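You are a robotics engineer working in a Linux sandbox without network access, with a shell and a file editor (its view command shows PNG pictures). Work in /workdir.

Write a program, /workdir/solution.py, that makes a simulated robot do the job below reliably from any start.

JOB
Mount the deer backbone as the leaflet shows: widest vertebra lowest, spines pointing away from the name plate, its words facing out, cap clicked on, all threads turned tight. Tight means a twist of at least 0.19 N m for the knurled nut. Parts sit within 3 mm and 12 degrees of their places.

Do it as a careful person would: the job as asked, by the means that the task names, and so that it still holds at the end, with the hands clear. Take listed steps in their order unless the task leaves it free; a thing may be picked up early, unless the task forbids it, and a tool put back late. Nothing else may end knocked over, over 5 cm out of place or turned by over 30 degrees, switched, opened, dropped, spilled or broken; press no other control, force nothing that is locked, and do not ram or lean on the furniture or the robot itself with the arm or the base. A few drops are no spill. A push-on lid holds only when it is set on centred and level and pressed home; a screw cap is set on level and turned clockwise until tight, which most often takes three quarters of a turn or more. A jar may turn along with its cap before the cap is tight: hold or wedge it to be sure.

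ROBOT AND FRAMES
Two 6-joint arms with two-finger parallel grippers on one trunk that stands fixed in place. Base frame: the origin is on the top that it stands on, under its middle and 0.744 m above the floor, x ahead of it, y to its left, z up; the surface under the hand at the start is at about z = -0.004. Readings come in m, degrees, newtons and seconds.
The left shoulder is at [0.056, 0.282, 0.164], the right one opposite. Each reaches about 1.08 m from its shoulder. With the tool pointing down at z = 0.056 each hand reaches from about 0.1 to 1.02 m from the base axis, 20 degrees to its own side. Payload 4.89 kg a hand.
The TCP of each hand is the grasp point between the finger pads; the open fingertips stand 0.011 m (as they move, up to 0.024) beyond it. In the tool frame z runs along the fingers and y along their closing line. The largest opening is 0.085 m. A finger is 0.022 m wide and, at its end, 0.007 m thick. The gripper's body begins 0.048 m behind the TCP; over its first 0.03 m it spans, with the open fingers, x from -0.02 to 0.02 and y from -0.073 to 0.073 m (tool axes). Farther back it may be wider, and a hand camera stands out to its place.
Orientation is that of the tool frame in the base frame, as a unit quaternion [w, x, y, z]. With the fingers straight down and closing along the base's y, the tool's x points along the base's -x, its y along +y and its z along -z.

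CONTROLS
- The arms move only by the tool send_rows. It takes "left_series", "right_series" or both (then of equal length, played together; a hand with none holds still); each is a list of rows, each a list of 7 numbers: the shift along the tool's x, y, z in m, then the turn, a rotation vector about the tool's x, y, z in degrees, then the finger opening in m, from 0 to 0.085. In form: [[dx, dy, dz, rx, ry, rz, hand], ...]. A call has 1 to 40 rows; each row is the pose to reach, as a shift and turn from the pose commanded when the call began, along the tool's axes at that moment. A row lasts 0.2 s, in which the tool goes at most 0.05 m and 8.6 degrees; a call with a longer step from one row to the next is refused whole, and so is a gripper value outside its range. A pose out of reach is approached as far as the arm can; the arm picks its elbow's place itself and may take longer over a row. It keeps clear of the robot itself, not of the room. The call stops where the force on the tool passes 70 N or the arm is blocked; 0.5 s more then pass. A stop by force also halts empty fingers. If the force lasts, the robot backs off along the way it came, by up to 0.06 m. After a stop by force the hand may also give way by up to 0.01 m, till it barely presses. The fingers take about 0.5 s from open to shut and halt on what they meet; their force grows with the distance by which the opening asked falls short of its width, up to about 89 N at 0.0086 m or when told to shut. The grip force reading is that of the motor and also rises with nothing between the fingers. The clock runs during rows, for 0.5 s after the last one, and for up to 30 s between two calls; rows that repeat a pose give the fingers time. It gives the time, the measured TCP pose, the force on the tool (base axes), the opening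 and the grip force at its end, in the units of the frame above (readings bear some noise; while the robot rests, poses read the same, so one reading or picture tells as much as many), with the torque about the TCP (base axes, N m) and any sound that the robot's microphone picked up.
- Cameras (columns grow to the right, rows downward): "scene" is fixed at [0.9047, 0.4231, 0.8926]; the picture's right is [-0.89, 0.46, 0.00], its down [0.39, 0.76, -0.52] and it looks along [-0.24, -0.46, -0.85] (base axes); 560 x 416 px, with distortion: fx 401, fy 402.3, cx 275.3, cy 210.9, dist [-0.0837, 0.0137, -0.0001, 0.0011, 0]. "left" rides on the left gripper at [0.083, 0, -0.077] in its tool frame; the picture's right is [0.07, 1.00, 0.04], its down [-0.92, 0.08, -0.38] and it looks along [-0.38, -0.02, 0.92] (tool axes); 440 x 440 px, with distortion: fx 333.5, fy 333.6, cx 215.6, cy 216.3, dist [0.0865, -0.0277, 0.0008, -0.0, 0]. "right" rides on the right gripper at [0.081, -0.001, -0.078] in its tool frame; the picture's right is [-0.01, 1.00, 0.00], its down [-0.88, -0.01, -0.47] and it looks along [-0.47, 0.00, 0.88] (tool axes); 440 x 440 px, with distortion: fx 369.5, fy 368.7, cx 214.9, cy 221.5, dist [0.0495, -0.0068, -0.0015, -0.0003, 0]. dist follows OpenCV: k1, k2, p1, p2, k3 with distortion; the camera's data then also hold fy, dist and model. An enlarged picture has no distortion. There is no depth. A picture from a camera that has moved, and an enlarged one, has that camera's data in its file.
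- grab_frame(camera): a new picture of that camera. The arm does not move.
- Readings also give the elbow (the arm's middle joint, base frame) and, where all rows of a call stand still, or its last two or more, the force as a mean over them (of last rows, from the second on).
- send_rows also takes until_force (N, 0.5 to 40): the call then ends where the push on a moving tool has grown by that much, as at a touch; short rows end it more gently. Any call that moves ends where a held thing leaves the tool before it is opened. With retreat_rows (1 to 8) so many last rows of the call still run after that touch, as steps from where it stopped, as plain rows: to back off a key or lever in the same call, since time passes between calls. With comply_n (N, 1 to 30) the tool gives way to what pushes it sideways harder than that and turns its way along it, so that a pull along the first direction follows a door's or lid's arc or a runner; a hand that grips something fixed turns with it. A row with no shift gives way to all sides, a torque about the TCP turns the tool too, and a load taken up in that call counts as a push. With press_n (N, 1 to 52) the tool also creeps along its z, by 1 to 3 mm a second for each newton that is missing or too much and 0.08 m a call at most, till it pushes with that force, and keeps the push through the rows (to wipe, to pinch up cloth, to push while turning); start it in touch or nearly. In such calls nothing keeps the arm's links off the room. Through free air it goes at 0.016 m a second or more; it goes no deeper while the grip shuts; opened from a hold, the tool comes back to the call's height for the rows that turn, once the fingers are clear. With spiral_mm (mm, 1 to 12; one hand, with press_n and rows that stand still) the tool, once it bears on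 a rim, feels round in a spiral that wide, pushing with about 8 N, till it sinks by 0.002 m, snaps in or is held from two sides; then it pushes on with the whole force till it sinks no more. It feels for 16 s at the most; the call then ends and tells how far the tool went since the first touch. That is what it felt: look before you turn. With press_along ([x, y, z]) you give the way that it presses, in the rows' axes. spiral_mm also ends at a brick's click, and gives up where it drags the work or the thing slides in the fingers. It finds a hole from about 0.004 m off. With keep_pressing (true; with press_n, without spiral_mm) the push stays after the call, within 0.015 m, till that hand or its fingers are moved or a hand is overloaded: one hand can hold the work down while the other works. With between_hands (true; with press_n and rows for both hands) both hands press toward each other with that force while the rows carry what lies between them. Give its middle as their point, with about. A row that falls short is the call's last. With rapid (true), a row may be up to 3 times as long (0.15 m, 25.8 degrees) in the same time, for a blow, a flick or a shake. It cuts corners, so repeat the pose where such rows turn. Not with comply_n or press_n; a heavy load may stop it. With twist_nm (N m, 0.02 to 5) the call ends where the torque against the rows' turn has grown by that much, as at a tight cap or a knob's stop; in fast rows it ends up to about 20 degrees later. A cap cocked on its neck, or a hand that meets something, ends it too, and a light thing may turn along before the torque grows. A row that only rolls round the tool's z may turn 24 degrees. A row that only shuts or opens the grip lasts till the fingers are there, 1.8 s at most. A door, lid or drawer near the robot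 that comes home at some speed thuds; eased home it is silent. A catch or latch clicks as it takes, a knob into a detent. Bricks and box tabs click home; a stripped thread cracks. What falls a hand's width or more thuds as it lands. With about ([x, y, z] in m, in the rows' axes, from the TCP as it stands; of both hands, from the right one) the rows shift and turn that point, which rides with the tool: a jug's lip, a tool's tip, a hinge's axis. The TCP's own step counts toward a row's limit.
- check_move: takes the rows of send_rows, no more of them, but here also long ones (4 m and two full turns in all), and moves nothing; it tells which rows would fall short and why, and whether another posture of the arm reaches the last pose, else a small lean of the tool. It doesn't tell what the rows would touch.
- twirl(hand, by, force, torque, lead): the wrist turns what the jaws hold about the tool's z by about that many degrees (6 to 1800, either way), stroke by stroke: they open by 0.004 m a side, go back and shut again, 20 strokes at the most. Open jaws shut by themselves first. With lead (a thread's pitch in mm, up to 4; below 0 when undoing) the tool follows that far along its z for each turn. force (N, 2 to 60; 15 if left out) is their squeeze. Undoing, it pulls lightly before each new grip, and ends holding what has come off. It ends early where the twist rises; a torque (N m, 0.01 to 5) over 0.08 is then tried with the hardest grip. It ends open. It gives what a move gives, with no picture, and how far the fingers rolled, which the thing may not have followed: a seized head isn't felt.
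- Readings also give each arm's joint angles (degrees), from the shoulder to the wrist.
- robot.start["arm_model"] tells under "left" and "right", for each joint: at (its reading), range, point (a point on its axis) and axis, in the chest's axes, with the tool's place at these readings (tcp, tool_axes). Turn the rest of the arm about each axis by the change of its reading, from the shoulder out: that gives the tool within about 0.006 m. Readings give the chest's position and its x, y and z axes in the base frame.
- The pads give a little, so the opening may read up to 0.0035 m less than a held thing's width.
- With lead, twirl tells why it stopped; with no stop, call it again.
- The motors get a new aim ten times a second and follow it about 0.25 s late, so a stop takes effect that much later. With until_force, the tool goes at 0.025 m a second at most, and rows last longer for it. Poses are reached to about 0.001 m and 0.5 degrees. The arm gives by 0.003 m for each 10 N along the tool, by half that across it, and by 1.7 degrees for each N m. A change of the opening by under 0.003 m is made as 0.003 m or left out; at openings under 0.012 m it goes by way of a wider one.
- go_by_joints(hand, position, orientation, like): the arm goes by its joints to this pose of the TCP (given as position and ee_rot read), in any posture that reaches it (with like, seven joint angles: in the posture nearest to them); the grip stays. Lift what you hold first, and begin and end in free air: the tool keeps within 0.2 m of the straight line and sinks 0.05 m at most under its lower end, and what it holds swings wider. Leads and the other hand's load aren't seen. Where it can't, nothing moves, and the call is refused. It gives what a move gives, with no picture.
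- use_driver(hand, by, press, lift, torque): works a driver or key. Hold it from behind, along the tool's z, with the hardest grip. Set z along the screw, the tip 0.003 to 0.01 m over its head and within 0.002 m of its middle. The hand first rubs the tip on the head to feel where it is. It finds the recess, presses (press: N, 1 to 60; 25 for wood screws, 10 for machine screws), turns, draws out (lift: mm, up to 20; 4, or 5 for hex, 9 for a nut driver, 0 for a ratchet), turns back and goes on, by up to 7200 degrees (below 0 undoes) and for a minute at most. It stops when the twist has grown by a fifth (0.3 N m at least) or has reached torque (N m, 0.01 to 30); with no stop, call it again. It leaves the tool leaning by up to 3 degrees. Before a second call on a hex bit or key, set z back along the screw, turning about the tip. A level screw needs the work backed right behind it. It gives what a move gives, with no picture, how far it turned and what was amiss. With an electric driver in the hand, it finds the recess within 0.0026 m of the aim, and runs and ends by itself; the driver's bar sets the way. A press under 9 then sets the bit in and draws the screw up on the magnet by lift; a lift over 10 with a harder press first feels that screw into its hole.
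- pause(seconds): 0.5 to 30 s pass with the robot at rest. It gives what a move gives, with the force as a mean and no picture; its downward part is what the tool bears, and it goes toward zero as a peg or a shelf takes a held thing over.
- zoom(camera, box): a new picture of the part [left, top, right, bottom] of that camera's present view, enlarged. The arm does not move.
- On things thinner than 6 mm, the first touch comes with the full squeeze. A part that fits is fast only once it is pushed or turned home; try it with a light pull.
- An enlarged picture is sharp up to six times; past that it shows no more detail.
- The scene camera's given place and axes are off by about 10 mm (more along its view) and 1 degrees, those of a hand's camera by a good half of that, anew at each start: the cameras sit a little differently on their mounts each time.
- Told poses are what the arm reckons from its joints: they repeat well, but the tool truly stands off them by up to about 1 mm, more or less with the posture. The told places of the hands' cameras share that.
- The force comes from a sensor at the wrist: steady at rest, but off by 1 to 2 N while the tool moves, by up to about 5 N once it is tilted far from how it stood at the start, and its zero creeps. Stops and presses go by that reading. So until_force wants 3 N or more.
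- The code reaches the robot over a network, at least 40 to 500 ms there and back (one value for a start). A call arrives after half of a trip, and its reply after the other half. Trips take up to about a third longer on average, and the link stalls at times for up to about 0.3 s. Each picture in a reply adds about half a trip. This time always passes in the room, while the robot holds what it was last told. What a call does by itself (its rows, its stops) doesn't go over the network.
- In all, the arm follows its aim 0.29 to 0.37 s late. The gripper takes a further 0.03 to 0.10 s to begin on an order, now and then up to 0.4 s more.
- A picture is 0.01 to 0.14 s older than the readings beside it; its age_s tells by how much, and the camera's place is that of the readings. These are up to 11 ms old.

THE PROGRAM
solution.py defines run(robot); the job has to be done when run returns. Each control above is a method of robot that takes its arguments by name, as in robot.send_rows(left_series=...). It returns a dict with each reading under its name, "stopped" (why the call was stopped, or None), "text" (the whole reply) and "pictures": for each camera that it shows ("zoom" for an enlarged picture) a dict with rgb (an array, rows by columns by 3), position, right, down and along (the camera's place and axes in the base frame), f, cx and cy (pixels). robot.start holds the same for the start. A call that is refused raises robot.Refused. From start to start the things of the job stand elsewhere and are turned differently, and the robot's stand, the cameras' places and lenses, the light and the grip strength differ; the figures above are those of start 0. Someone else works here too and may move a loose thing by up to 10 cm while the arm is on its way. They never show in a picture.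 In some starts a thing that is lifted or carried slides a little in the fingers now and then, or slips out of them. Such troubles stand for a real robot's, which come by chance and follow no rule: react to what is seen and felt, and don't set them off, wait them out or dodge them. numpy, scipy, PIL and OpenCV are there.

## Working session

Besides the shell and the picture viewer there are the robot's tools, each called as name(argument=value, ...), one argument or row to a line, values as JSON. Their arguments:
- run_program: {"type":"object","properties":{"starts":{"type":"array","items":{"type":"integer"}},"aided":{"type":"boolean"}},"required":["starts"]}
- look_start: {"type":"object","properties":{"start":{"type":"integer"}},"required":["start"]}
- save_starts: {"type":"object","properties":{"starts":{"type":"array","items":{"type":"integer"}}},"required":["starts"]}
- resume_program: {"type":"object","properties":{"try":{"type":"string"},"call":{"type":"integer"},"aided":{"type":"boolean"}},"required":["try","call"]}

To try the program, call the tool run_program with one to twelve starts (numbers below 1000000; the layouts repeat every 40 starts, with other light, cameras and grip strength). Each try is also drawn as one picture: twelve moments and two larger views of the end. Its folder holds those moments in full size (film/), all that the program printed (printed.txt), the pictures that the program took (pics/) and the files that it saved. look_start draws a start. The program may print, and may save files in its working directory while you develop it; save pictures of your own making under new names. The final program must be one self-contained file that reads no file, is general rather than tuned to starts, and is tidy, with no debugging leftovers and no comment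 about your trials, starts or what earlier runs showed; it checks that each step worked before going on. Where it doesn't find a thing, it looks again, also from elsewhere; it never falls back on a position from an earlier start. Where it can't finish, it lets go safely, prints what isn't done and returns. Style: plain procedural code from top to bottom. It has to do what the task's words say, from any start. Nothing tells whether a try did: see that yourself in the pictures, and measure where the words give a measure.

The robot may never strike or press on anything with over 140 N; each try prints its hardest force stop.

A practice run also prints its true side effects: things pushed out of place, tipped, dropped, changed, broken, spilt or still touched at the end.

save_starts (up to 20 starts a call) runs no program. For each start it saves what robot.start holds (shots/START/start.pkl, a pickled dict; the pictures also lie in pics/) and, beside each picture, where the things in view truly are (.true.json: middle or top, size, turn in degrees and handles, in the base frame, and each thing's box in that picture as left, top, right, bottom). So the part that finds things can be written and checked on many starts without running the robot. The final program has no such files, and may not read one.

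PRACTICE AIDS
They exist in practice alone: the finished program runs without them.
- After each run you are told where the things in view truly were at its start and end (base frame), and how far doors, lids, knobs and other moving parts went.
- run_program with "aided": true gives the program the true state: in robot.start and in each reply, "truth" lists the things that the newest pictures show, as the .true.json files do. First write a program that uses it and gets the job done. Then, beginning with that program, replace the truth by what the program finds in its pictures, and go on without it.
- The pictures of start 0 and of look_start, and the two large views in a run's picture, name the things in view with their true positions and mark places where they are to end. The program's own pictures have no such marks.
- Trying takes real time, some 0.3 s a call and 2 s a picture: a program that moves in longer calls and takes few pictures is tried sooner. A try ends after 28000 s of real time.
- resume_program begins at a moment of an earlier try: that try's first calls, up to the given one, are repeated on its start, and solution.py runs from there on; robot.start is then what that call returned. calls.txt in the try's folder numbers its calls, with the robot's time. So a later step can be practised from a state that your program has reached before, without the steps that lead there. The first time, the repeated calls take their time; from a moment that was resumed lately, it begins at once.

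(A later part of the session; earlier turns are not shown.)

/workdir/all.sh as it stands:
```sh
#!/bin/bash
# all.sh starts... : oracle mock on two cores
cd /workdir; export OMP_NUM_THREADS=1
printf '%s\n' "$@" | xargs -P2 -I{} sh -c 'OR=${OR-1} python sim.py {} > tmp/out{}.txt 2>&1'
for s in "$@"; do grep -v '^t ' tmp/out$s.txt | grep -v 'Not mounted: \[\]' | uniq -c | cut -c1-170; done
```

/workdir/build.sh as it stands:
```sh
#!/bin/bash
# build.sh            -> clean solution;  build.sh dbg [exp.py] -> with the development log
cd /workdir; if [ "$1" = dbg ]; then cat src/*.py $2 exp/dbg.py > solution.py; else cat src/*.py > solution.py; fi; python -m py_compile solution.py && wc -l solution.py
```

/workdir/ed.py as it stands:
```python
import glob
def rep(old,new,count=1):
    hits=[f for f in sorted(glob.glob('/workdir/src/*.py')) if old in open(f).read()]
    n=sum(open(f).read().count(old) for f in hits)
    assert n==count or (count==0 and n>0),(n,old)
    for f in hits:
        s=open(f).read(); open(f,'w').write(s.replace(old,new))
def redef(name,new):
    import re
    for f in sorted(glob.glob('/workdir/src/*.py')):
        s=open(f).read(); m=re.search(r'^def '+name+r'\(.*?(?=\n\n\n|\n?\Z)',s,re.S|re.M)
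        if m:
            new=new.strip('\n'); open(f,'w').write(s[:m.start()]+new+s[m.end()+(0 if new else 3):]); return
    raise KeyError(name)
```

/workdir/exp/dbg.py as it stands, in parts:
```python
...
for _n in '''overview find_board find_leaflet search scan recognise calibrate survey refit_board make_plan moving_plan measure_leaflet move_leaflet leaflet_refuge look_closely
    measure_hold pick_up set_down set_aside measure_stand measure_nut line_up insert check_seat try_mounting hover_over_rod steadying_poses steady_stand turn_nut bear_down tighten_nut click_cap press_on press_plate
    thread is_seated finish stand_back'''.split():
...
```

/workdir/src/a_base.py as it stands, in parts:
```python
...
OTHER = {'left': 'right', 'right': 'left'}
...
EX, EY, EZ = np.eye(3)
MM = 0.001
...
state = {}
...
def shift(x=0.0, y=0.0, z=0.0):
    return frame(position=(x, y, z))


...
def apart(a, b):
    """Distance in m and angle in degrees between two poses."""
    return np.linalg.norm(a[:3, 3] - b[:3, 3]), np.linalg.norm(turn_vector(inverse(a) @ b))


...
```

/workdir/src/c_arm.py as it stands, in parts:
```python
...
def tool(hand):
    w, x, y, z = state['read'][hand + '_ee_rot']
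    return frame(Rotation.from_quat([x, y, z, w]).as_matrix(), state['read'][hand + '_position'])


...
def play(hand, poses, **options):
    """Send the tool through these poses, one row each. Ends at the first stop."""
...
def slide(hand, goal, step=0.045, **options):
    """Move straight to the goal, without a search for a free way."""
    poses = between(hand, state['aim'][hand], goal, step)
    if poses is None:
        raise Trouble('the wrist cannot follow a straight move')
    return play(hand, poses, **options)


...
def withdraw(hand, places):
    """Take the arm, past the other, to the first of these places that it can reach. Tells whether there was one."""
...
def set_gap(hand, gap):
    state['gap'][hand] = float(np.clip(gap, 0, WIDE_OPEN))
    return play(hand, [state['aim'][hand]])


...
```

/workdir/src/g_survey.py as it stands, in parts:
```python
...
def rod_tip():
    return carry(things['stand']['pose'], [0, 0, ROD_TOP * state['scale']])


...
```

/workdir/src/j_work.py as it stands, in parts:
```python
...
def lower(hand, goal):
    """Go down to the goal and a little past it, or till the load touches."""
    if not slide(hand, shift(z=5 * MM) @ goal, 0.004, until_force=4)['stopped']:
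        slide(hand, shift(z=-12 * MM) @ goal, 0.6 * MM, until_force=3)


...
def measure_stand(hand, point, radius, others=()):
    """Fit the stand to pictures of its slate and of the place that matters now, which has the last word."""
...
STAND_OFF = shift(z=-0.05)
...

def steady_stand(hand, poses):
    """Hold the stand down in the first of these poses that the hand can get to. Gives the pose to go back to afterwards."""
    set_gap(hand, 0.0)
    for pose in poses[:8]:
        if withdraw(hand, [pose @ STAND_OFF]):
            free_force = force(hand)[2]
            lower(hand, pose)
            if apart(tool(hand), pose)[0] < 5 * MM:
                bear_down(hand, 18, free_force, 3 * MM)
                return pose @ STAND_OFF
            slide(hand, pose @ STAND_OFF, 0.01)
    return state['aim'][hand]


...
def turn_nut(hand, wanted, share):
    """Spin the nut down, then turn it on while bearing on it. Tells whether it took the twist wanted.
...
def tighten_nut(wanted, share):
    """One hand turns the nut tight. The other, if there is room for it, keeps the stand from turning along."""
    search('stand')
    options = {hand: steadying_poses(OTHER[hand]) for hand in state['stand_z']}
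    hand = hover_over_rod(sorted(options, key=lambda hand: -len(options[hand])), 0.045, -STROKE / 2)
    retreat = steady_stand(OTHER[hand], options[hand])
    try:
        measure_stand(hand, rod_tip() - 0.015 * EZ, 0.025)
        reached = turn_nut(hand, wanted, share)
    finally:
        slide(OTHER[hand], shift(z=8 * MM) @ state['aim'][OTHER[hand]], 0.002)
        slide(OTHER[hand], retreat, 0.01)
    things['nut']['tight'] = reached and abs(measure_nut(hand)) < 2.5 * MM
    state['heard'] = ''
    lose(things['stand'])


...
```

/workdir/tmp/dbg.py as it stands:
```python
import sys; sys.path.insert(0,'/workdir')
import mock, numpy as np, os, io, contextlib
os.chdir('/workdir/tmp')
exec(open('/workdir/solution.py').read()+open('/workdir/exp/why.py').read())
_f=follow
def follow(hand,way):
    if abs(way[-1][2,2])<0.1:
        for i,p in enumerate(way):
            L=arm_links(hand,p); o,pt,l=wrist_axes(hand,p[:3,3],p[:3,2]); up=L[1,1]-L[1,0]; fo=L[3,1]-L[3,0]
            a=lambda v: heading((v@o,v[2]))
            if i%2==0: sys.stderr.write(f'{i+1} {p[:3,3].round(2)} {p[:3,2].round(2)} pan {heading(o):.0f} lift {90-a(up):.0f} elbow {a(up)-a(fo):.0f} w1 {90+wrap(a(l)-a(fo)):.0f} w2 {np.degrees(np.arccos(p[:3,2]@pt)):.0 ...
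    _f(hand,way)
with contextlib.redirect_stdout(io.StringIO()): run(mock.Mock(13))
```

```bash
cd /workdir && sed 's/  */ /g' runs/029_start124/log.txt | sed -n '66,93p;140,158p' | cut -d' ' -f3- | sed 's/stopped in row \([0-9]*\).*other/STOP\1 other/' | cut -c1-140
```

```text
c48 . l 1 <470.6 -73.5 247.7 y-27.4 l179.7> g36.0/36.1 G 0.0 F [1.2, -0.2, -0.2] Q -0.04 
c49 . l 16 <470.5 -73.5 247.4 y-54.3 l180.0> g36.0/36.1 G 0.0 F [0.2, -0.7, -0.1] Q -0.05 
c50 . l 1 <470.5 -73.5 247.5 y-54.4 l180.0> g0.0/26.9 G 31.9 F [0.5, -0.2, 0.4] Q -0.07 
c50 bear_down left 10.5270 -0.1000 0.0015
c51 . l 1 <470.5 -73.5 247.5 y-54.4 l179.9> g0.0/26.9 G 31.7 F [0.1, 0.5, 4.6] Q -0.04 
c52 . l 1 <470.5 -73.5 247.5 y-54.4 l179.9> g0.0/26.9 G 31.4 F [-0.6, 0.9, 8.8] Q -0.04 
c53 . l 1 <470.5 -73.5 247.5 y-54.4 l179.9> g0.0/26.9 G 31.8 F [-1.3, 0.8, 10.5] Q -0.06 
c53 = bear_down None cpu 0.0
c54 . l 3 <470.8 -73.7 247.4 y-60.0 l179.6> g0.0/26.9 G 32.2 F [-0.4, 0.8, 10.2] Q 0.08 
c55 . l 3 <471.0 -73.7 246.9 y-66.1 l179.7> g0.0/26.9 G 31.8 F [-0.4, 0.2, 9.6] Q 0.06 
c56 . l 3 <471.0 -73.7 246.4 y-72.2 l179.6> g0.0/26.3 G 31.8 F [-0.7, 0.9, 8.0] Q 0.02 
c57 . l 3 <470.8 -73.6 245.9 y-78.1 l179.4> g0.0/26.0 G 31.8 F [1.5, -1.0, 5.7] Q 0.06 
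c58 . l 3 <471.0 -73.9 245.7 y-83.8 l179.6> g0.0/26.0 G 31.8 F [2.2, -1.4, 5.9] Q 0.1 
c59 . l 3 <470.7 -73.7 245.5 y-90.0 l179.7> g0.0/26.0 G 32.2 F [1.1, -1.4, 5.7] Q 0.1 
c60 . l 3 <471.2 -74.0 245.5 y-95.8 l179.6> g0.0/26.0 G 31.2 F [0.8, -0.8, 5.9] Q 0.08 
c61 . l 3 <470.5 -73.6 245.4 y-101.9 l179.4> g0.0/26.0 G 32.0 F [1.0, -1.4, 6.2] Q 0.11 
c62 . l 3 <470.7 -73.8 245.4 y-107.8 l179.6> g0.0/26.0 G 31.3 F [1.2, -1.7, 6.0] Q 0.1 
c63 . l 3 <470.9 -74.0 245.3 y-114.1 l179.5> g0.0/26.0 G 31.6 F [1.7, -1.8, 6.1] Q 0.07 
c64 . l 3 <471.2 -74.1 245.2 y-120.1 l179.8> g0.0/26.0 G 32.2 F [1.1, -0.6, 6.2] Q 0.14 
c65 . l 3 <471.1 -73.9 245.2 y-125.6 l179.5> g0.0/26.0 G 32.1 F [2.3, -2.1, 5.3] Q 0.18 
c66 . l 3 <471.5 -73.7 245.2 y-131.8 l179.5> g0.0/26.3 G 31.9 F [2.3, -2.4, 3.8] Q 0.17 
c67 . l 3 <471.9 -73.8 245.2 y-137.5 l179.6> g0.0/26.3 G 32.0 F [3.1, -3.0, 3.4] Q 0.21 
c68 . l 3 <472.2 -74.0 245.9 y-143.6 l179.5> g0.0/26.3 G 31.5 F [5.0, -1.4, 6.1] Q 0.25 
c69 . l 3 <471.9 -73.8 245.8 y-145.7 l179.5> g0.0/26.3 G 31.8 F [3.6, -3.5, 5.6] Q 0.18 
c70 . l 3 <472.6 -73.7 245.6 y-145.3 l179.6> g0.0/26.3 G 32.0 F [3.6, -1.8, 5.5] Q -0.02 
c71 . l 2 <471.4 -73.8 245.7 y-145.2 l179.5> g0.0/26.3 G 31.8 F [2.8, -1.6, -0.3] Q 0.06 
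c72 . l 1 <470.5 -73.2 247.7 y-145.2 l179.6> g47.0/47.6 G 0.0 F [0.6, -0.9, -0.2] Q -0.04 
c73 . l 3 <470.3 -73.1 292.6 y-145.2 l179.6> g47.0/47.6 G 0.1 F [0.9, -1.0, -0.6] Q -0.06 
c98 . l 1 <478.0 -75.0 247.6 y-61.5 l179.7> g36.0/36.4 G 0.0 F [0.9, -0.7, 0.0] Q -0.03 
c99 . l 3 <478.0 -75.0 247.5 y-54.0 l179.7> g36.0/36.4 G 0.0 F [0.9, -0.7, 0.0] Q -0.05 
c100 . l 1 <478.0 -75.0 247.6 y-54.1 l179.7> g0.0/26.9 G 31.8 F [0.7, -0.8, 0.4] Q -0.07 
c100 bear_down left 15.9000 0.0000 0.0015
c101 . l 1 <478.0 -75.0 247.6 y-54.1 l179.7> g0.0/26.9 G 31.4 F [0.4, -0.2, 4.7] Q -0.1 
c102 . l 1 <478.0 -75.0 247.6 y-54.1 l179.7> g0.0/26.9 G 31.8 F [-0.1, 0.4, 8.8] Q -0.09 
c103 . l 1 <478.0 -75.0 247.5 y-54.1 l179.5> g0.0/26.9 G 31.9 F [-0.7, 1.1, 12.9] Q -0.09 
c104 . l 1 <478.1 -75.1 247.4 y-54.3 l179.5> g0.0/26.9 G 31.7 F [-1.0, 1.1, 14.4] Q -0.09 
c105 . l 1 <478.2 -75.2 246.8 y-54.3 l179.5> g0.0/26.9 G 31.8 F [-1.2, 1.4, 15.6] Q -0.13 
c105 = bear_down None cpu 0.0
c106 . l 3 <478.2 -75.5 245.0 y-59.8 l179.7> g0.0/26.0 G 32.1 F [0.4, 0.3, 11.4] Q 0.02 
c107 . l 3 <479.3 -75.8 244.5 y-65.4 l179.3> g0.0/26.0 G 31.9 F [1.4, -0.7, 10.0] Q 0.14 
c108 . l 3 <479.3 -75.7 244.3 y-71.6 l179.5> g0.0/26.3 G 32.0 F [1.2, -0.2, 9.5] Q 0.17 
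c109 . l 3 <478.8 -75.9 244.1 y-77.7 l179.3> g0.0/26.3 G 31.9 F [0.8, -1.5, 10.2] Q 0.14 
c110 . l 3 <478.5 -75.9 243.9 y-83.4 l179.5> g0.0/26.3 G 32.2 F [1.2, -0.4, 9.8] Q 0.15 
c111 . l 3 <478.1 -75.6 243.8 y-89.6 l179.5> g0.0/26.3 G 31.8 F [0.9, -0.9, 9.4] Q 0.16 
c112 . l 3 <478.2 -75.7 243.7 y-89.2 l179.7> g0.0/26.3 G 31.9 F [-0.5, 1.4, 9.9] Q -0.05 
c113 . l 3 <478.1 -75.5 244.2 y-89.0 l179.7> g0.0/26.3 G 31.3 F [1.5, -1.0, -3.1] Q 0.0 
c114 . l 1 <477.9 -75.6 247.7 y-89.2 l179.7> g47.0/47.3 G 0.1 F [0.9, -0.5, -0.1] Q -0.07 
```

```bash
cd /workdir && ls runs/029_start124/film
```

```text
00_0s.png
01_54s.png
02_93s.png
03_159s.png
04_239s.png
05_378s.png
06_523s.png
07_762s.png
08_893s.png
09_1105s.png
10_1296s.png
11_1569s.png
```

```bash
cd /workdir && sed 's/  */ /g' runs/029_start124/log.txt | sed -n '43,66p' | cut -d' ' -f3- | sed 's/stopped in row \([0-9]*\).*other/STOP\1 other/' | cut -c1-160; sed -n '485,500p' runs/029_start124/calls.txt | cut -c1-200
```

```text
c25 . l 16 {'twist_nm': 0.07} <470.3 -73.4 247.5 y-22.4 l179.7> g22.0/26.9 G 18.3 F [2.1, 1.8, -0.4] Q -0.04 other [1.4, -0.4, 17.6] 
c26 . l 1 <469.9 -73.8 248.0 y-22.0 l179.8> g36.0/36.1 G 0.1 F [0.5, -0.9, -0.3] Q -0.06 other [1.4, 0.1, 17.6] 
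c27 . l 16 <469.3 -73.8 248.2 y-54.6 l179.8> g36.0/36.1 G 0.0 F [0.6, -0.7, -0.3] Q -0.06 other [1.2, 0.3, 17.7] 
c28 . l 1 <469.2 -73.8 248.3 y-54.1 l179.9> g36.0/36.1 G 0.0 F [0.6, -0.4, -0.5] Q -0.05 other [1.6, -0.1, 18.0] 
c29 . l 1 <470.7 -73.5 247.5 y-54.3 l179.9> g36.0/36.1 G 0.0 F [0.4, -0.8, -0.1] Q -0.05 other [1.4, 0.2, 17.6] 
c30 . l 1 <470.6 -73.5 247.7 y-54.1 l179.9> g22.0/26.9 G 18.7 F [0.8, -0.9, -0.3] Q -0.05 other [1.7, 0.4, 17.7] 
c31 . l 16 {'twist_nm': 0.07} <470.9 -73.4 247.0 y-22.3 l179.9> g22.0/26.9 G 18.3 F [0.9, -1.3, -3.1] Q -0.06 other [1.8, 0.2, 17.7] 
c32 . l 1 <470.5 -73.4 248.1 y-22.3 l179.8> g36.0/36.1 G 0.1 F [0.8, -1.0, -0.7] Q -0.05 other [1.8, 0.3, 17.7] 
c33 . l 16 <469.8 -73.5 247.6 y-54.1 l179.8> g36.0/36.1 G 0.0 F [0.5, -0.5, -0.6] Q -0.03 other [1.8, 0.3, 17.2] 
c34 . l 1 <470.0 -73.4 248.4 y-54.3 l179.8> g36.0/36.1 G 0.0 F [0.6, -0.6, -0.6] Q -0.05 other [1.6, -0.1, 17.6] 
c35 . l 1 <470.4 -73.2 248.3 y-54.3 l179.8> g22.0/26.9 G 17.9 F [1.0, -0.5, -0.1] Q -0.07 other [3.8, 2.8, 15.5] 
c36 . l 16 {'twist_nm': 0.07} <470.3 -73.3 247.6 y-22.1 l179.7> g22.0/26.9 G 18.1 F [1.3, -0.2, -0.7] Q -0.05 other [1.8, 0.7, 18.0] 
c37 . l 1 <470.2 -73.3 247.8 y-22.1 l179.7> g36.0/36.1 G 0.1 F [0.6, -0.5, -0.4] Q -0.04 other [1.8, 0.3, 18.2] 
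c38 . l 16 <469.8 -73.5 248.6 y-54.3 l179.9> g36.0/36.1 G 0.1 F [0.6, -0.8, -0.5] Q -0.05 other [1.8, 0.2, 18.3] 
c39 . l 1 <469.8 -73.5 248.5 y-54.4 l179.9> g36.0/36.1 G 0.2 F [0.5, -0.7, -0.4] Q -0.05 other [2.0, 0.2, 17.7] 
c40 . l 1 <470.0 -73.3 248.7 y-54.3 l179.9> g22.0/26.9 G 19.0 F [2.6, 2.3, -0.4] Q -0.06 other [1.5, 0.0, 17.7] 
c41 . l 16 {'twist_nm': 0.07} <469.8 -73.1 247.7 y-22.4 l179.7> g22.0/26.9 G 18.4 F [1.3, -0.2, -0.7] Q -0.06 other [1.1, 0.3, 17.5] 
c42 . l 1 <469.3 -74.0 248.0 y-22.4 l179.8> g36.0/36.1 G 0.0 F [1.1, -0.3, -0.5] Q -0.04 other [1.4, 0.3, 17.9] 
c43 . l 16 <469.6 -73.7 248.4 y-54.0 l179.9> g36.0/36.1 G 0.1 F [0.9, -0.9, -0.3] Q -0.04 other [1.6, 0.4, 17.3] 
c44 . l 1 <469.6 -73.7 248.3 y-54.1 l179.9> g36.0/36.1 G 0.0 F [0.8, -0.6, -0.3] Q -0.04 other [1.2, 0.5, 17.5] 
c45 . l 1 <470.4 -73.4 248.5 y-54.1 l179.9> g22.0/26.9 G 18.2 F [1.0, -1.6, -0.3] Q -0.03 other [1.4, 0.3, 17.8] 
c46 . l 16 {'twist_nm': 0.07} <470.6 -73.4 247.7 y-21.9 l179.7> g22.0/26.9 G 18.4 F [0.5, -0.8, -0.2] Q -0.09 stopped in row 16 (left hand): the torque grew by 
c47 . l 3 <470.6 -73.4 247.7 y-27.3 l179.7> g22.0/26.9 G 18.5 F [0.8, -0.8, -0.3] Q 0.04 
c48 . l 1 <470.6 -73.5 247.7 y-27.4 l179.7> g36.0/36.1 G 0.0 F [1.2, -0.2, -0.2] Q -0.04 
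485 1044.4 s send_rows
486 1048.7 s send_rows
487 1050.1 s send_rows
488 1051.6 s send_rows
489 1057.0 s send_rows
490 1058.8 s send_rows
491 1063.1 s send_rows
492 1064.4 s send_rows
493 1065.9 s send_rows
494 1071.8 s send_rows
495 1073.3 s send_rows
496 1077.7 s send_rows
497 1079.0 s send_rows
498 1080.5 s send_rows
499 1085.2 s send_rows
500 1086.9 s send_rows
```

View /workdir/runs/029_start124/film/09_1105s.png

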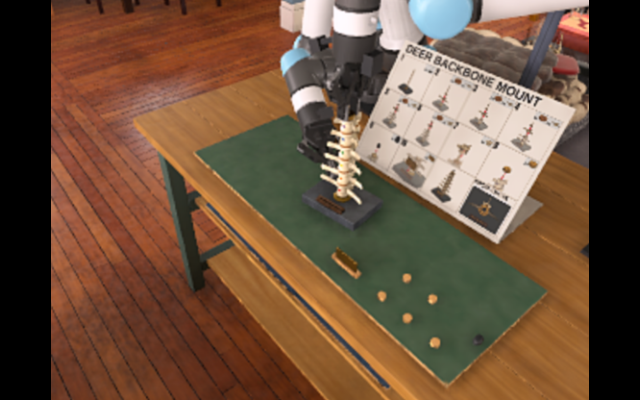

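```bash
cd /workdir && export OMP_NUM_THREADS=1 && PYTHONPATH=. python - <<'E'
from ed import *
redef('steady_stand','''def steady_stand(hand, poses):
    """Hold the stand down in the first of these poses that the hand can get to. Gives that pose; None if there is none."""
    set_gap(hand, 0.0)
    for pose in poses[:8]:
        if withdraw(hand, [pose @ STAND_OFF]):
            lower(hand, pose)
            if apart(tool(hand), pose)[0] < 5 * MM:
                play(hand, [state['aim'][hand]] * 8, press_n=18, press_along=(-pose[2, :3]).tolist(), keep_pressing=True)
                return pose
            slide(hand, pose @ STAND_OFF, 0.01)
    return None
''')
rep('''    retreat = steady_stand(OTHER[hand], options[hand])
    try:
        measure_stand(hand, rod_tip() - 0.015 * EZ, 0.025)
        reached = turn_nut(hand, wanted, share)
    finally:
        slide(OTHER[hand], shift(z=8 * MM) @ state['aim'][OTHER[hand]], 0.002)
        slide(OTHER[hand], retreat, 0.01)
''','''    hold = steady_stand(OTHER[hand], options[hand])
    try:
        measure_stand(hand, rod_tip() - 0.015 * EZ, 0.025)
        reached = turn_nut(hand, wanted, share * (hold is None))
    finally:
        if hold is not None:
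            slide(OTHER[hand], shift(z=8 * MM) @ hold, 0.003)
            slide(OTHER[hand], hold @ STAND_OFF, 0.01)
''')
E
python res.py 028_124 452
```

```text
2352 solution.py
['nut'] lost []
```

resume_program(
  try="028_start124",
  call=452,
)

```text
start 124: the program ran to its end; ended at 1290 s after 149 calls; force stops 0; side effects: none; picture: runs/030_start124/film.png
truly, at the start (base frame, m): slate specimen stand middle [0.47, -0.07, 0.123], turned 103.0 degrees; loin vertebra middle [0.54, -0.424, 0.014], turned 50.0 degrees; cork disc middle [0.576, 0.169, 0.01], turned 93.0 degrees; loin vertebra middle [0.618, -0.178, 0.014], turned 132.0 degrees; cork disc middle [0.573, 0.235, 0.01], turned 113.0 degrees; loin vertebra middle [0.367, -0.181, 0.013], turned 27.0 degrees; cork disc middle [0.57, 0.294, 0.01], turned 93.0 degrees; loin vertebra middle [0.648, -0.408, 0.009], turned 72.0 degrees; cork disc middle [0.506, 0.165, 0.01], turned 97.0 degrees; loin vertebra middle [0.448, -0.311, 0.012], turned 7.0 degrees; cork disc middle [0.505, 0.226, 0.01], turned -68.0 degrees; loin vertebra middle [0.613, 0.012, 0.012], turned 27.0 degrees; name plate middle [0.58, 0.073, 0.016], turned -87.0 degrees; knurled nut middle [0.431, 0.13, 0.006], turned -163.0 degrees; acorn cap middle [0.511, 0.336, 0.007], turned -80.0 degrees; backbone project board middle [0.48, -0.052, 0.0], turned 93.0 degrees
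truly, at the end (base frame, m): slate specimen stand middle [0.471, -0.073, 0.123], turned 103.0 degrees; loin vertebra middle [0.458, -0.074, 0.045], turned 95.0 degrees; cork disc middle [0.471, -0.073, 0.096], turned 64.0 degrees; loin vertebra middle [0.458, -0.076, 0.079], turned 102.0 degrees; cork disc middle [0.471, -0.073, 0.16], turned 81.0 degrees; loin vertebra middle [0.457, -0.076, 0.112], turned 102.0 degrees; cork disc middle [0.472, -0.073, 0.191], turned 52.0 degrees; loin vertebra middle [0.457, -0.077, 0.144], turned 104.0 degrees; cork disc middle [0.472, -0.073, 0.062], turned 72.0 degrees; loin vertebra middle [0.456, -0.076, 0.175], turned 102.0 degrees; cork disc middle [0.472, -0.073, 0.128], turned -107.0 degrees; loin vertebra middle [0.456, -0.077, 0.206], turned 102.0 degrees; name plate middle [0.512, -0.064, 0.037], turned 102.0 degrees; knurled nut middle [0.471, -0.073, 0.224], turned -31.0 degrees; acorn cap middle [0.471, -0.073, 0.247], turned 144.0 degrees
The backbone is mounted.
t 1290.3 calls 148 views 30 cpu 20
```

```bash
cd /workdir && sed 's/  */ /g' runs/030_start124/log.txt | cut -d' ' -f3- | sed 's/stopped in row \([0-9]*\).*other/STOP\1 other/' > tmp/l.txt; sed -n '22,25p' tmp/l.txt | cut -c1-220; awk '/= tighten_nut/{exit} /STOP|stopped in row.*torque/{f=1} f' tmp/l.txt | cut -c1-150 | head -40
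```

```text
c10 . r 29 {'until_force': 3} <443.6 -150.5 43.2 y75.2 l125.0> g0.0/0.0 G 25.2 F [3.2, 2.1, -0.3] Q 0.25 stopped in row 14 (right hand): the force on the tool changed by as mu 
c11 . r 8 {'press_n': 18, 'press_along': [-0.8191520442889918, -1.2246467991473532e-16, 0.5735764363510462], 'keep_pressing': True} <443.6 -150.7 42.9 y75.6 l124.1> g0.0/0.0 G 22.0 F [0.3, 1.4, 18.4] Q 0.17 
c11 = steady_stand <443.6 -149.3 43.7 y75.0 l125.0> cpu 0.8
c11 measure_stand left [0.4702, -0.0735, 0.2323] 0.0250
c43 . l 16 {'twist_nm': 0.07} <470.5 -73.2 247.4 y-21.0 l179.9> g22.0/26.9 G 18.5 F [1.3, -0.4, -0.2] Q -0.13 STOP16 other [3.0, 0.3, 17.7] 
c44 . l 3 <470.5 -73.1 247.4 y-26.6 l179.9> g22.0/26.9 G 18.5 F [0.7, -1.3, -0.1] Q 0.05 other [3.0, 0.2, 18.2] 
c45 . l 1 <470.3 -73.1 247.6 y-27.0 l179.9> g36.0/36.1 G 0.1 F [0.5, -0.6, -0.2] Q -0.05 other [3.0, 0.7, 17.0] 
c46 . l 16 <469.7 -73.1 247.8 y-54.3 l179.7> g36.0/36.1 G 0.0 F [0.3, -0.8, -0.3] Q -0.05 other [2.7, 0.1, 17.9] 
c47 . l 1 <470.3 -72.8 247.8 y-54.3 l179.9> g0.0/26.9 G 31.7 F [1.6, 0.1, 2.4] Q -0.01 other [1.2, -1.0, 18.6] 
c47 bear_down left 0.0000 -0.3000 0.0015
c47 = bear_down None cpu 0.0
c48 . l 3 <470.3 -72.8 247.8 y-59.9 l179.9> g0.0/26.9 G 32.0 F [0.4, -1.1, 0.0] Q -0.01 other [2.2, -0.5, 18.8] 
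c49 . l 3 <470.3 -72.7 247.8 y-66.1 l179.8> g0.0/26.9 G 31.3 F [2.1, -0.6, -0.3] Q 0.1 other [1.4, -0.9, 19.4] 
c50 . l 3 <470.4 -72.6 247.7 y-71.8 l179.9> g0.0/26.9 G 32.1 F [0.8, -0.9, 0.1] Q 0.19 other [2.2, 0.0, 18.0] 
c51 . l 3 <470.4 -72.6 247.7 y-77.9 l179.9> g0.0/26.9 G 31.7 F [3.0, 1.5, 0.0] Q 0.07 other [2.3, -0.6, 18.6] 
c52 . l 3 <470.5 -72.6 247.8 y-84.0 l179.8> g0.0/26.3 G 31.6 F [1.7, -1.0, -0.1] Q 0.02 other [1.6, -0.4, 18.3] 
c53 . l 3 <470.6 -72.9 247.8 y-89.6 l179.8> g0.0/26.0 G 32.4 F [2.4, 1.1, -0.1] Q 0.1 other [2.6, 0.5, 18.1] 
c54 . l 3 <470.7 -72.9 247.8 y-95.5 l179.8> g0.0/26.0 G 31.9 F [1.2, -0.2, -0.1] Q 0.17 other [2.6, 0.5, 17.8] 
c55 . l 3 <470.9 -72.9 248.1 y-101.4 l179.8> g0.0/26.0 G 31.5 F [2.2, -0.8, -0.4] Q 0.21 other [2.2, 0.0, 18.2] 
c56 . l 3 <471.0 -73.4 248.0 y-107.5 l179.8> g0.0/26.3 G 32.0 F [3.8, -2.7, 1.4] Q 0.23 other [2.3, 0.2, 18.1] 
c57 . l 3 <471.2 -73.1 248.0 y-109.6 l180.0> g0.0/26.3 G 31.7 F [4.1, -1.6, 0.6] Q 0.2 other [2.0, -0.2, 18.4] 
c58 . l 3 <471.1 -72.9 247.9 y-109.2 l179.8> g0.0/26.3 G 31.3 F [3.9, -1.9, 1.0] Q -0.03 other [1.8, -0.2, 18.4] 
c59 . l 1 <471.0 -72.8 247.8 y-109.2 l179.8> g0.0/26.3 G 31.9 F [3.8, -1.7, 0.7] Q -0.03 other [1.5, 0.0, 18.3] 
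c60 . l 1 <470.3 -73.7 248.1 y-109.2 l179.8> g47.0/47.3 G 0.0 F [0.8, -0.5, -0.1] Q -0.05 other [1.4, -0.1, 18.4] 
c61 . l 3 <470.8 -72.7 292.2 y-109.2 l179.8> g47.0/47.6 G 0.0 F [0.9, -0.5, -0.6] Q -0.06 other [1.9, 0.2, 18.6] 
c61 = turn_nut True cpu 0.4
c62 . r 3 <443.9 -149.2 45.6 y74.6 l125.3> g0.0/0.0 G 25.3 F [2.0, 1.5, -1.6] Q 0.16 
c63 . r 5 <432.8 -188.0 69.7 y74.7 l125.1> g0.0/0.0 G 25.4 F [2.3, 2.3, -2.4] Q 0.15 
c63 measure_nut left
c64 fit nut [4] <470.3 -73.5 218.6 y103.3 l0.0> -> <470.9 -73.0 218.9 y103.3 l0.0> [0.64]
c64 = measure_nut 0.0003 cpu 0.1
```

```bash
cd /workdir && export OMP_NUM_THREADS=1 && PYTHONPATH=. python - <<'E'
from ed import *
rep("""keep_pressing=True)
                return pose
""","""keep_pressing=True)
                state['aim'][hand] = shift(z=-5 * MM) @ tool(hand)  # the arm gives so much under the push
                return pose
""")
E
./build.sh && time timeout 570 ./all.sh 8 12 13 14 15 16 18 19
```

```text
2220 solution.py
      1   SIM leaflet at [0.04 0.  ]
      1   SIM leaflet at [0.09 0.  ]
      1   SIM released cap from -0.0 up [-0. -1. -0.]
      1   SIM leaflet at [0.   0.01]
      1 The backbone is mounted.
      1 START 8 sim time 985 calls 389 pics 187 cpu 70.0 on 14 leaflet [0.   0.01]
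      1   SIM released bone from -0.0 up [-0.  0.  1.]
      1   SIM released bone from 0.0 up [ 0. -0.  1.]
      1   SIM released cap from -0.0 up [ 0. -1. -0.]
      1 The backbone is mounted.
      1 START 12 sim time 954 calls 368 pics 189 cpu 64.6 on 14 leaflet [0. 0.]
      1   SIM leaflet at [0.04 0.01]
      1   SIM leaflet at [0.04 0.23]
      1   SIM leaflet at [0.   0.04]
      1 The backbone is mounted.
      1 START 13 sim time 841 calls 345 pics 184 cpu 50.6 on 14 leaflet [0.   0.04]
      1 The backbone is mounted.
      1 START 14 sim time 849 calls 333 pics 176 cpu 49.1 on 14 leaflet [0. 0.]
      1   SIM leaflet at [0.04 0.01]
      1   SIM leaflet at [0.   0.04]
      1 The backbone is mounted.
      1 START 15 sim time 946 calls 368 pics 180 cpu 46.2 on 14 leaflet [0.   0.04]
      1   SIM released bone from 0.0 up [-0. -0.  1.]
      1   SIM released bone from -0.0 up [0. 0. 1.]
      1 The backbone is mounted.
      1 START 16 sim time 951 calls 369 pics 185 cpu 74.6 on 14 leaflet [0. 0.]
      1   SIM leaflet at [0.12 0.73]
      1   SIM leaflet at [0. 0.]
      1 The backbone is mounted.
      1 START 18 sim time 952 calls 364 pics 179 cpu 59.9 on 14 leaflet [0. 0.]
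      1   SIM leaflet at [0.08 0.96]
      1   SIM released bone from -0.0 up [0. 0. 1.]
      1   SIM leaflet at [0. 0.]
      1 The backbone is mounted.
      1 START 19 sim time 933 calls 370 pics 184 cpu 56.9 on 14 leaflet [0. 0.]
real	4m14.110s
user	7m53.350s
sys	0m1.684s
```

```bash
cd /workdir && ./build.sh dbg && cp -r src old/src13
```

```text
2339 solution.py
```

run_program(
  starts=[125,128,129,130,131,133],
)

```text
start 125: the program ran to its end; ended at 1464 s after 702 calls; force stops 0; side effects: none; picture: runs/031_start125/film.png
truly, at the start (base frame, m): slate specimen stand middle [0.532, -0.033, 0.12], turned -91.0 degrees; loin vertebra middle [0.428, -0.458, 0.015], turned -73.0 degrees; cork disc middle [0.626, 0.075, 0.011], turned -93.0 degrees; loin vertebra middle [0.55, -0.315, 0.014], turned -9.0 degrees; cork disc middle [0.637, 0.135, 0.011], turned 62.0 degrees; loin vertebra middle [0.513, -0.491, 0.014], turned 88.0 degrees; cork disc middle [0.648, 0.196, 0.011], turned -80.0 degrees; loin vertebra middle [0.441, -0.251, 0.014], turned 46.0 degrees; cork disc middle [0.559, 0.089, 0.011], turned -80.0 degrees; loin vertebra middle [0.385, -0.082, 0.013], turned -167.0 degrees; cork disc middle [0.572, 0.143, 0.011], turned -125.0 degrees; loin vertebra middle [0.347, -0.171, 0.013], turned -110.0 degrees; name plate middle [0.606, -0.018, 0.017], turned -101.0 degrees; knurled nut middle [0.484, 0.099, 0.007], turned 56.0 degrees; acorn cap middle [0.618, 0.296, -0.001], turned 99.0 degrees; backbone project board middle [0.483, -0.112, 0.001], turned 79.0 degrees
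truly, at the end (base frame, m): slate specimen stand middle [0.533, -0.034, 0.12], turned -91.0 degrees; loin vertebra middle [0.546, -0.033, 0.045], turned -90.0 degrees; cork disc middle [0.533, -0.034, 0.094], turned -109.0 degrees; loin vertebra middle [0.547, -0.034, 0.078], turned -93.0 degrees; cork disc middle [0.533, -0.034, 0.156], turned 43.0 degrees; loin vertebra middle [0.547, -0.034, 0.11], turned -91.0 degrees; cork disc middle [0.533, -0.034, 0.186], turned -90.0 degrees; loin vertebra middle [0.547, -0.033, 0.141], turned -91.0 degrees; cork disc middle [0.533, -0.034, 0.062], turned -99.0 degrees; loin vertebra middle [0.548, -0.034, 0.171], turned -92.0 degrees; cork disc middle [0.533, -0.034, 0.126], turned -136.0 degrees; loin vertebra middle [0.549, -0.034, 0.201], turned -91.0 degrees; name plate middle [0.607, -0.018, 0.017], turned -101.0 degrees; knurled nut middle [0.533, -0.034, 0.219], turned -97.0 degrees; acorn cap middle [0.533, -0.034, 0.24], turned -147.0 degrees
Trouble: the name plate is not where it was
Trouble: the name plate is not where it was
Trouble: the name plate is not where it was
Trouble: the name plate is not where it was
Trouble: the name plate is not where it was
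Trouble: the name plate is not where it was
Trouble: the name plate is not where it was
Trouble: the name plate is not where it was
Trouble: the name plate is not where it was
Trouble: the name plate is not where it was
Trouble: the name plate is not where it was
Trouble: the name plate is not where it was
Trouble: the name plate is not where it was
Trouble: the name plate is not where it was
Not done: the name plate is not mounted
t 1464.2 calls 702 views 282 cpu 490

start 128: the program ran to its end; ended at 1262 s after 646 calls; force stops 0; side effects: none; picture: runs/031_start128/film.png
truly, at the start (base frame, m): slate specimen stand middle [0.279, 0.072, 0.124], turned 60.0 degrees; loin vertebra middle [0.586, -0.303, 0.019], turned -47.0 degrees; cork disc middle [0.442, 0.172, 0.015], turned 101.0 degrees; loin vertebra middle [0.656, -0.122, 0.019], turned 17.0 degrees; cork disc middle [0.41, 0.224, 0.015], turned -59.0 degrees; loin vertebra middle [0.541, -0.141, 0.018], turned 10.0 degrees; cork disc middle [0.378, 0.275, 0.015], turned -26.0 degrees; loin vertebra middle [0.73, -0.306, 0.018], turned 130.0 degrees; cork disc middle [0.384, 0.139, 0.015], turned -45.0 degrees; loin vertebra middle [0.405, -0.143, 0.017], turned -34.0 degrees; cork disc middle [0.349, 0.188, 0.015], turned -59.0 degrees; loin vertebra middle [0.449, -0.261, 0.017], turned -78.0 degrees; name plate middle [0.476, 0.074, 0.02], turned -48.0 degrees; knurled nut middle [0.418, 0.322, 0.003], turned -97.0 degrees; acorn cap middle [0.24, 0.212, 0.012], turned 68.0 degrees; backbone project board middle [0.467, -0.056, 0.005], turned 123.0 degrees
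truly, at the end (base frame, m): slate specimen stand middle [0.28, 0.072, 0.124], turned 60.0 degrees; loin vertebra middle [0.268, 0.079, 0.049], turned 59.0 degrees; cork disc middle [0.28, 0.071, 0.129], turned 83.0 degrees; loin vertebra middle [0.268, 0.078, 0.081], turned 61.0 degrees; cork disc middle [0.28, 0.072, 0.159], turned -86.0 degrees; loin vertebra middle [0.268, 0.078, 0.113], turned 61.0 degrees; cork disc middle [0.28, 0.072, 0.189], turned -66.0 degrees; loin vertebra middle [0.268, 0.08, 0.144], turned 58.0 degrees; cork disc middle [0.28, 0.071, 0.065], turned -100.0 degrees; loin vertebra middle [0.267, 0.079, 0.174], turned 60.0 degrees; loin vertebra middle [0.267, 0.08, 0.203], turned 60.0 degrees; name plate middle [0.315, 0.052, 0.041], turned 61.0 degrees; knurled nut middle [0.28, 0.072, 0.221], turned 6.0 degrees; acorn cap middle [0.28, 0.072, 0.242], turned -179.0 degrees; backbone leaflet middle [0.221, -0.281, 0.13], turned 115.0 degrees
Trouble: the vertebra 1 is not where it was
The backbone is mounted.
t 1262.3 calls 646 views 213 cpu 222

start 129: the program ran to its end; ended at 1172 s after 602 calls; force stops 0; side effects: none; picture: runs/031_start129/film.png
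truly, at the start (base frame, m): slate specimen stand middle [0.438, 0.088, 0.13], turned -122.0 degrees; loin vertebra middle [0.679, -0.147, 0.018], turned -176.0 degrees; cork disc middle [0.617, 0.27, 0.014], turned -82.0 degrees; loin vertebra middle [0.589, -0.314, 0.018], turned 21.0 degrees; cork disc middle [0.605, 0.331, 0.014], turned 95.0 degrees; loin vertebra middle [0.686, -0.348, 0.017], turned 101.0 degrees; cork disc middle [0.599, 0.394, 0.014], turned -78.0 degrees; loin vertebra middle [0.517, -0.087, 0.017], turned -61.0 degrees; cork disc middle [0.545, 0.263, 0.014], turned -100.0 degrees; loin vertebra middle [0.432, -0.244, 0.016], turned 8.0 degrees; cork disc middle [0.537, 0.322, 0.014], turned -91.0 degrees; loin vertebra middle [0.648, -0.008, 0.016], turned 45.0 degrees; name plate middle [0.611, 0.154, 0.019], turned -71.0 degrees; knurled nut middle [0.679, 0.171, 0.004], turned -70.0 degrees; acorn cap middle [0.515, 0.445, 0.011], turned 18.0 degrees; backbone project board middle [0.53, 0.036, 0.003], turned 96.0 degrees
truly, at the end (base frame, m): slate specimen stand middle [0.44, 0.09, 0.13], turned -122.0 degrees; loin vertebra middle [0.452, 0.083, 0.05], turned -121.0 degrees; cork disc middle [0.44, 0.09, 0.135], turned -102.0 degrees; loin vertebra middle [0.453, 0.084, 0.085], turned -117.0 degrees; cork disc middle [0.439, 0.09, 0.168], turned 73.0 degrees; loin vertebra middle [0.453, 0.082, 0.119], turned -122.0 degrees; cork disc middle [0.439, 0.09, 0.199], turned -112.0 degrees; loin vertebra middle [0.453, 0.081, 0.152], turned -123.0 degrees; cork disc middle [0.44, 0.091, 0.067], turned -140.0 degrees; loin vertebra middle [0.453, 0.082, 0.183], turned -121.0 degrees; cork disc middle [0.439, 0.09, 0.102],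 turned -113.0 degrees; loin vertebra middle [0.454, 0.081, 0.214], turned -123.0 degrees; name plate middle [0.404, 0.112, 0.042], turned -122.0 degrees; knurled nut middle [0.44, 0.09, 0.234], turned 49.0 degrees; acorn cap middle [0.44, 0.09, 0.256], turned -171.0 degrees
The backbone is mounted.
t 1172.1 calls 602 views 197 cpu 179

start 130: the program ran to its end; ended at 1364 s after 753 calls; force stops 0; side effects: none; picture: runs/031_start130/film.png
truly, at the start (base frame, m): slate specimen stand middle [0.566, -0.116, 0.128], turned 13.0 degrees; loin vertebra middle [0.607, -0.497, 0.019], turned 12.0 degrees; cork disc middle [0.602, 0.11, 0.015], turned 90.0 degrees; loin vertebra middle [0.676, -0.281, 0.018], turned -157.0 degrees; cork disc middle [0.593, 0.177, 0.015], turned -81.0 degrees; loin vertebra middle [0.514, -0.271, 0.018], turned 109.0 degrees; cork disc middle [0.584, 0.24, 0.015], turned -100.0 degrees; loin vertebra middle [0.414, -0.293, 0.017], turned 19.0 degrees; cork disc middle [0.532, 0.105, 0.015], turned -51.0 degrees; loin vertebra middle [0.665, -0.386, 0.017], turned -71.0 degrees; cork disc middle [0.527, 0.167, 0.015], turned 105.0 degrees; loin vertebra middle [0.672, -0.196, 0.016], turned 175.0 degrees; name plate middle [0.633, 0.02, 0.02], turned -71.0 degrees; knurled nut middle [0.41, -0.002, 0.011], turned -132.0 degrees; acorn cap middle [0.553, 0.193, 0.011], turned 88.0 degrees; backbone project board middle [0.527, -0.119, 0.004], turned 98.0 degrees
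truly, at the end (base frame, m): slate specimen stand middle [0.567, -0.116, 0.128], turned 13.0 degrees; loin vertebra middle [0.564, -0.103, 0.05], turned 14.0 degrees; cork disc middle [0.567, -0.116, 0.101], turned 55.0 degrees; loin vertebra middle [0.564, -0.102, 0.084], turned 13.0 degrees; cork disc middle [0.568, -0.117, 0.166], turned -110.0 degrees; loin vertebra middle [0.564, -0.102, 0.117], turned 13.0 degrees; cork disc middle [0.567, -0.116, 0.197], turned -136.0 degrees; loin vertebra middle [0.564, -0.101, 0.15], turned 12.0 degrees; cork disc middle [0.568, -0.116, 0.067], turned -3.0 degrees; loin vertebra middle [0.564, -0.101, 0.181], turned 13.0 degrees; cork disc middle [0.567, -0.116, 0.134], turned 63.0 degrees; loin vertebra middle [0.564, -0.1, 0.212], turned 13.0 degrees; name plate middle [0.578, -0.158, 0.042], turned 13.0 degrees; knurled nut middle [0.567, -0.116, 0.231], turned 87.0 degrees; acorn cap middle [0.567, -0.116, 0.253], turned -123.0 degrees
Trouble: stopped in row 6 (right hand): the held thing left the tool; the commanded pose is now the measured one
Trouble: the vertebra 5 lies the other way up
Trouble: the name plate did not come along
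The backbone is mounted.
t 1364.3 calls 753 views 226 cpu 243

start 131: the program ran to its end; ended at 996 s after 591 calls; force stops 0; side effects: none; picture: runs/031_start131/film.png
truly, at the start (base frame, m): slate specimen stand middle [0.548, -0.047, 0.123], turned 94.0 degrees; loin vertebra middle [0.521, -0.468, 0.014], turned 20.0 degrees; cork disc middle [0.653, 0.13, 0.014], turned -95.0 degrees; loin vertebra middle [0.435, -0.228, 0.018], turned 22.0 degrees; cork disc middle [0.654, 0.192, 0.014], turned -69.0 degrees; loin vertebra middle [0.536, -0.245, 0.017], turned -118.0 degrees; cork disc middle [0.657, 0.253, 0.014], turned -85.0 degrees; loin vertebra middle [0.642, -0.301, 0.017], turned 140.0 degrees; cork disc middle [0.589, 0.13, 0.014], turned -102.0 degrees; loin vertebra middle [0.476, -0.347, 0.016], turned -112.0 degrees; cork disc middle [0.595, 0.194, 0.014], turned 90.0 degrees; loin vertebra middle [0.676, -0.091, 0.016], turned -28.0 degrees; name plate middle [0.672, 0.05, 0.019], turned -84.0 degrees; knurled nut middle [0.516, 0.051, 0.011], turned 71.0 degrees; acorn cap middle [0.552, 0.306, 0.011], turned 136.0 degrees; backbone project board middle [0.546, -0.075, 0.004], turned 88.0 degrees
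truly, at the end (base frame, m): slate specimen stand middle [0.549, -0.046, 0.123], turned 95.0 degrees; loin vertebra middle [0.536, -0.047, 0.048], turned 93.0 degrees; cork disc middle [0.55, -0.046, 0.097], turned -116.0 degrees; loin vertebra middle [0.535, -0.046, 0.081], turned 91.0 degrees; cork disc middle [0.549, -0.047, 0.159], turned -98.0 degrees; loin vertebra middle [0.535, -0.047, 0.113], turned 94.0 degrees; cork disc middle [0.55, -0.046, 0.189], turned -122.0 degrees; loin vertebra middle [0.534, -0.047, 0.144], turned 93.0 degrees; cork disc middle [0.549, -0.046, 0.065], turned -127.0 degrees; loin vertebra middle [0.534, -0.047, 0.174], turned 94.0 degrees; cork disc middle [0.549, -0.046, 0.129], turned 77.0 degrees; loin vertebra middle [0.533, -0.047, 0.204], turned 94.0 degrees; name plate middle [0.589, -0.043, 0.041], turned 95.0 degrees; knurled nut middle [0.549, -0.046, 0.222], turned -12.0 degrees; acorn cap middle [0.549, -0.046, 0.243], turned 157.0 degrees
The backbone is mounted.
t 995.9 calls 591 views 192 cpu 168

start 133: the program ran to its end; ended at 1091 s after 598 calls; force stops 0; side effects: none; picture: runs/031_start133/film.png
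truly, at the start (base frame, m): slate specimen stand middle [0.428, 0.086, 0.129], turned -53.0 degrees; loin vertebra middle [0.497, -0.436, 0.018], turned 126.0 degrees; cork disc middle [0.6, 0.132, 0.014], turned 109.0 degrees; loin vertebra middle [0.647, -0.042, 0.018], turned 97.0 degrees; cork disc middle [0.601, 0.199, 0.014], turned -76.0 degrees; loin vertebra middle [0.471, -0.176, 0.017], turned -54.0 degrees; cork disc middle [0.598, 0.263, 0.014], turned 105.0 degrees; loin vertebra middle [0.674, -0.428, 0.017], turned 32.0 degrees; cork disc middle [0.538, 0.129, 0.014], turned -79.0 degrees; loin vertebra middle [0.376, -0.265, 0.016], turned 88.0 degrees; cork disc middle [0.533, 0.191, 0.014], turned -106.0 degrees; loin vertebra middle [0.638, -0.238, 0.016], turned 61.0 degrees; name plate middle [0.625, 0.042, 0.019], turned -88.0 degrees; knurled nut middle [0.614, -0.136, 0.011], turned -46.0 degrees; acorn cap middle [0.525, 0.331, 0.002], turned 164.0 degrees; backbone project board middle [0.508, -0.091, 0.004], turned 93.0 degrees
truly, at the end (base frame, m): slate specimen stand middle [0.429, 0.087, 0.129], turned -53.0 degrees; loin vertebra middle [0.441, 0.095, 0.05], turned -53.0 degrees; cork disc middle [0.43, 0.087, 0.134], turned 90.0 degrees; loin vertebra middle [0.441, 0.095, 0.084], turned -53.0 degrees; cork disc middle [0.429, 0.087, 0.166], turned -92.0 degrees; loin vertebra middle [0.441, 0.096, 0.118], turned -53.0 degrees; cork disc middle [0.43, 0.086, 0.198], turned 82.0 degrees; loin vertebra middle [0.442, 0.096, 0.15], turned -53.0 degrees; cork disc middle [0.43, 0.087, 0.067], turned -71.0 degrees; loin vertebra middle [0.442, 0.096, 0.182], turned -53.0 degrees; cork disc middle [0.43, 0.087, 0.101], turned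 -120.0 degrees; loin vertebra middle [0.443, 0.096, 0.213], turned -54.0 degrees; name plate middle [0.396, 0.062, 0.042], turned -53.0 degrees; knurled nut middle [0.429, 0.087, 0.232], turned -83.0 degrees; acorn cap middle [0.429, 0.087, 0.254], turned 152.0 degrees
Trouble: the arm fell short of its goal
The backbone is mounted.
t 1091.2 calls 598 views 199 cpu 184
```

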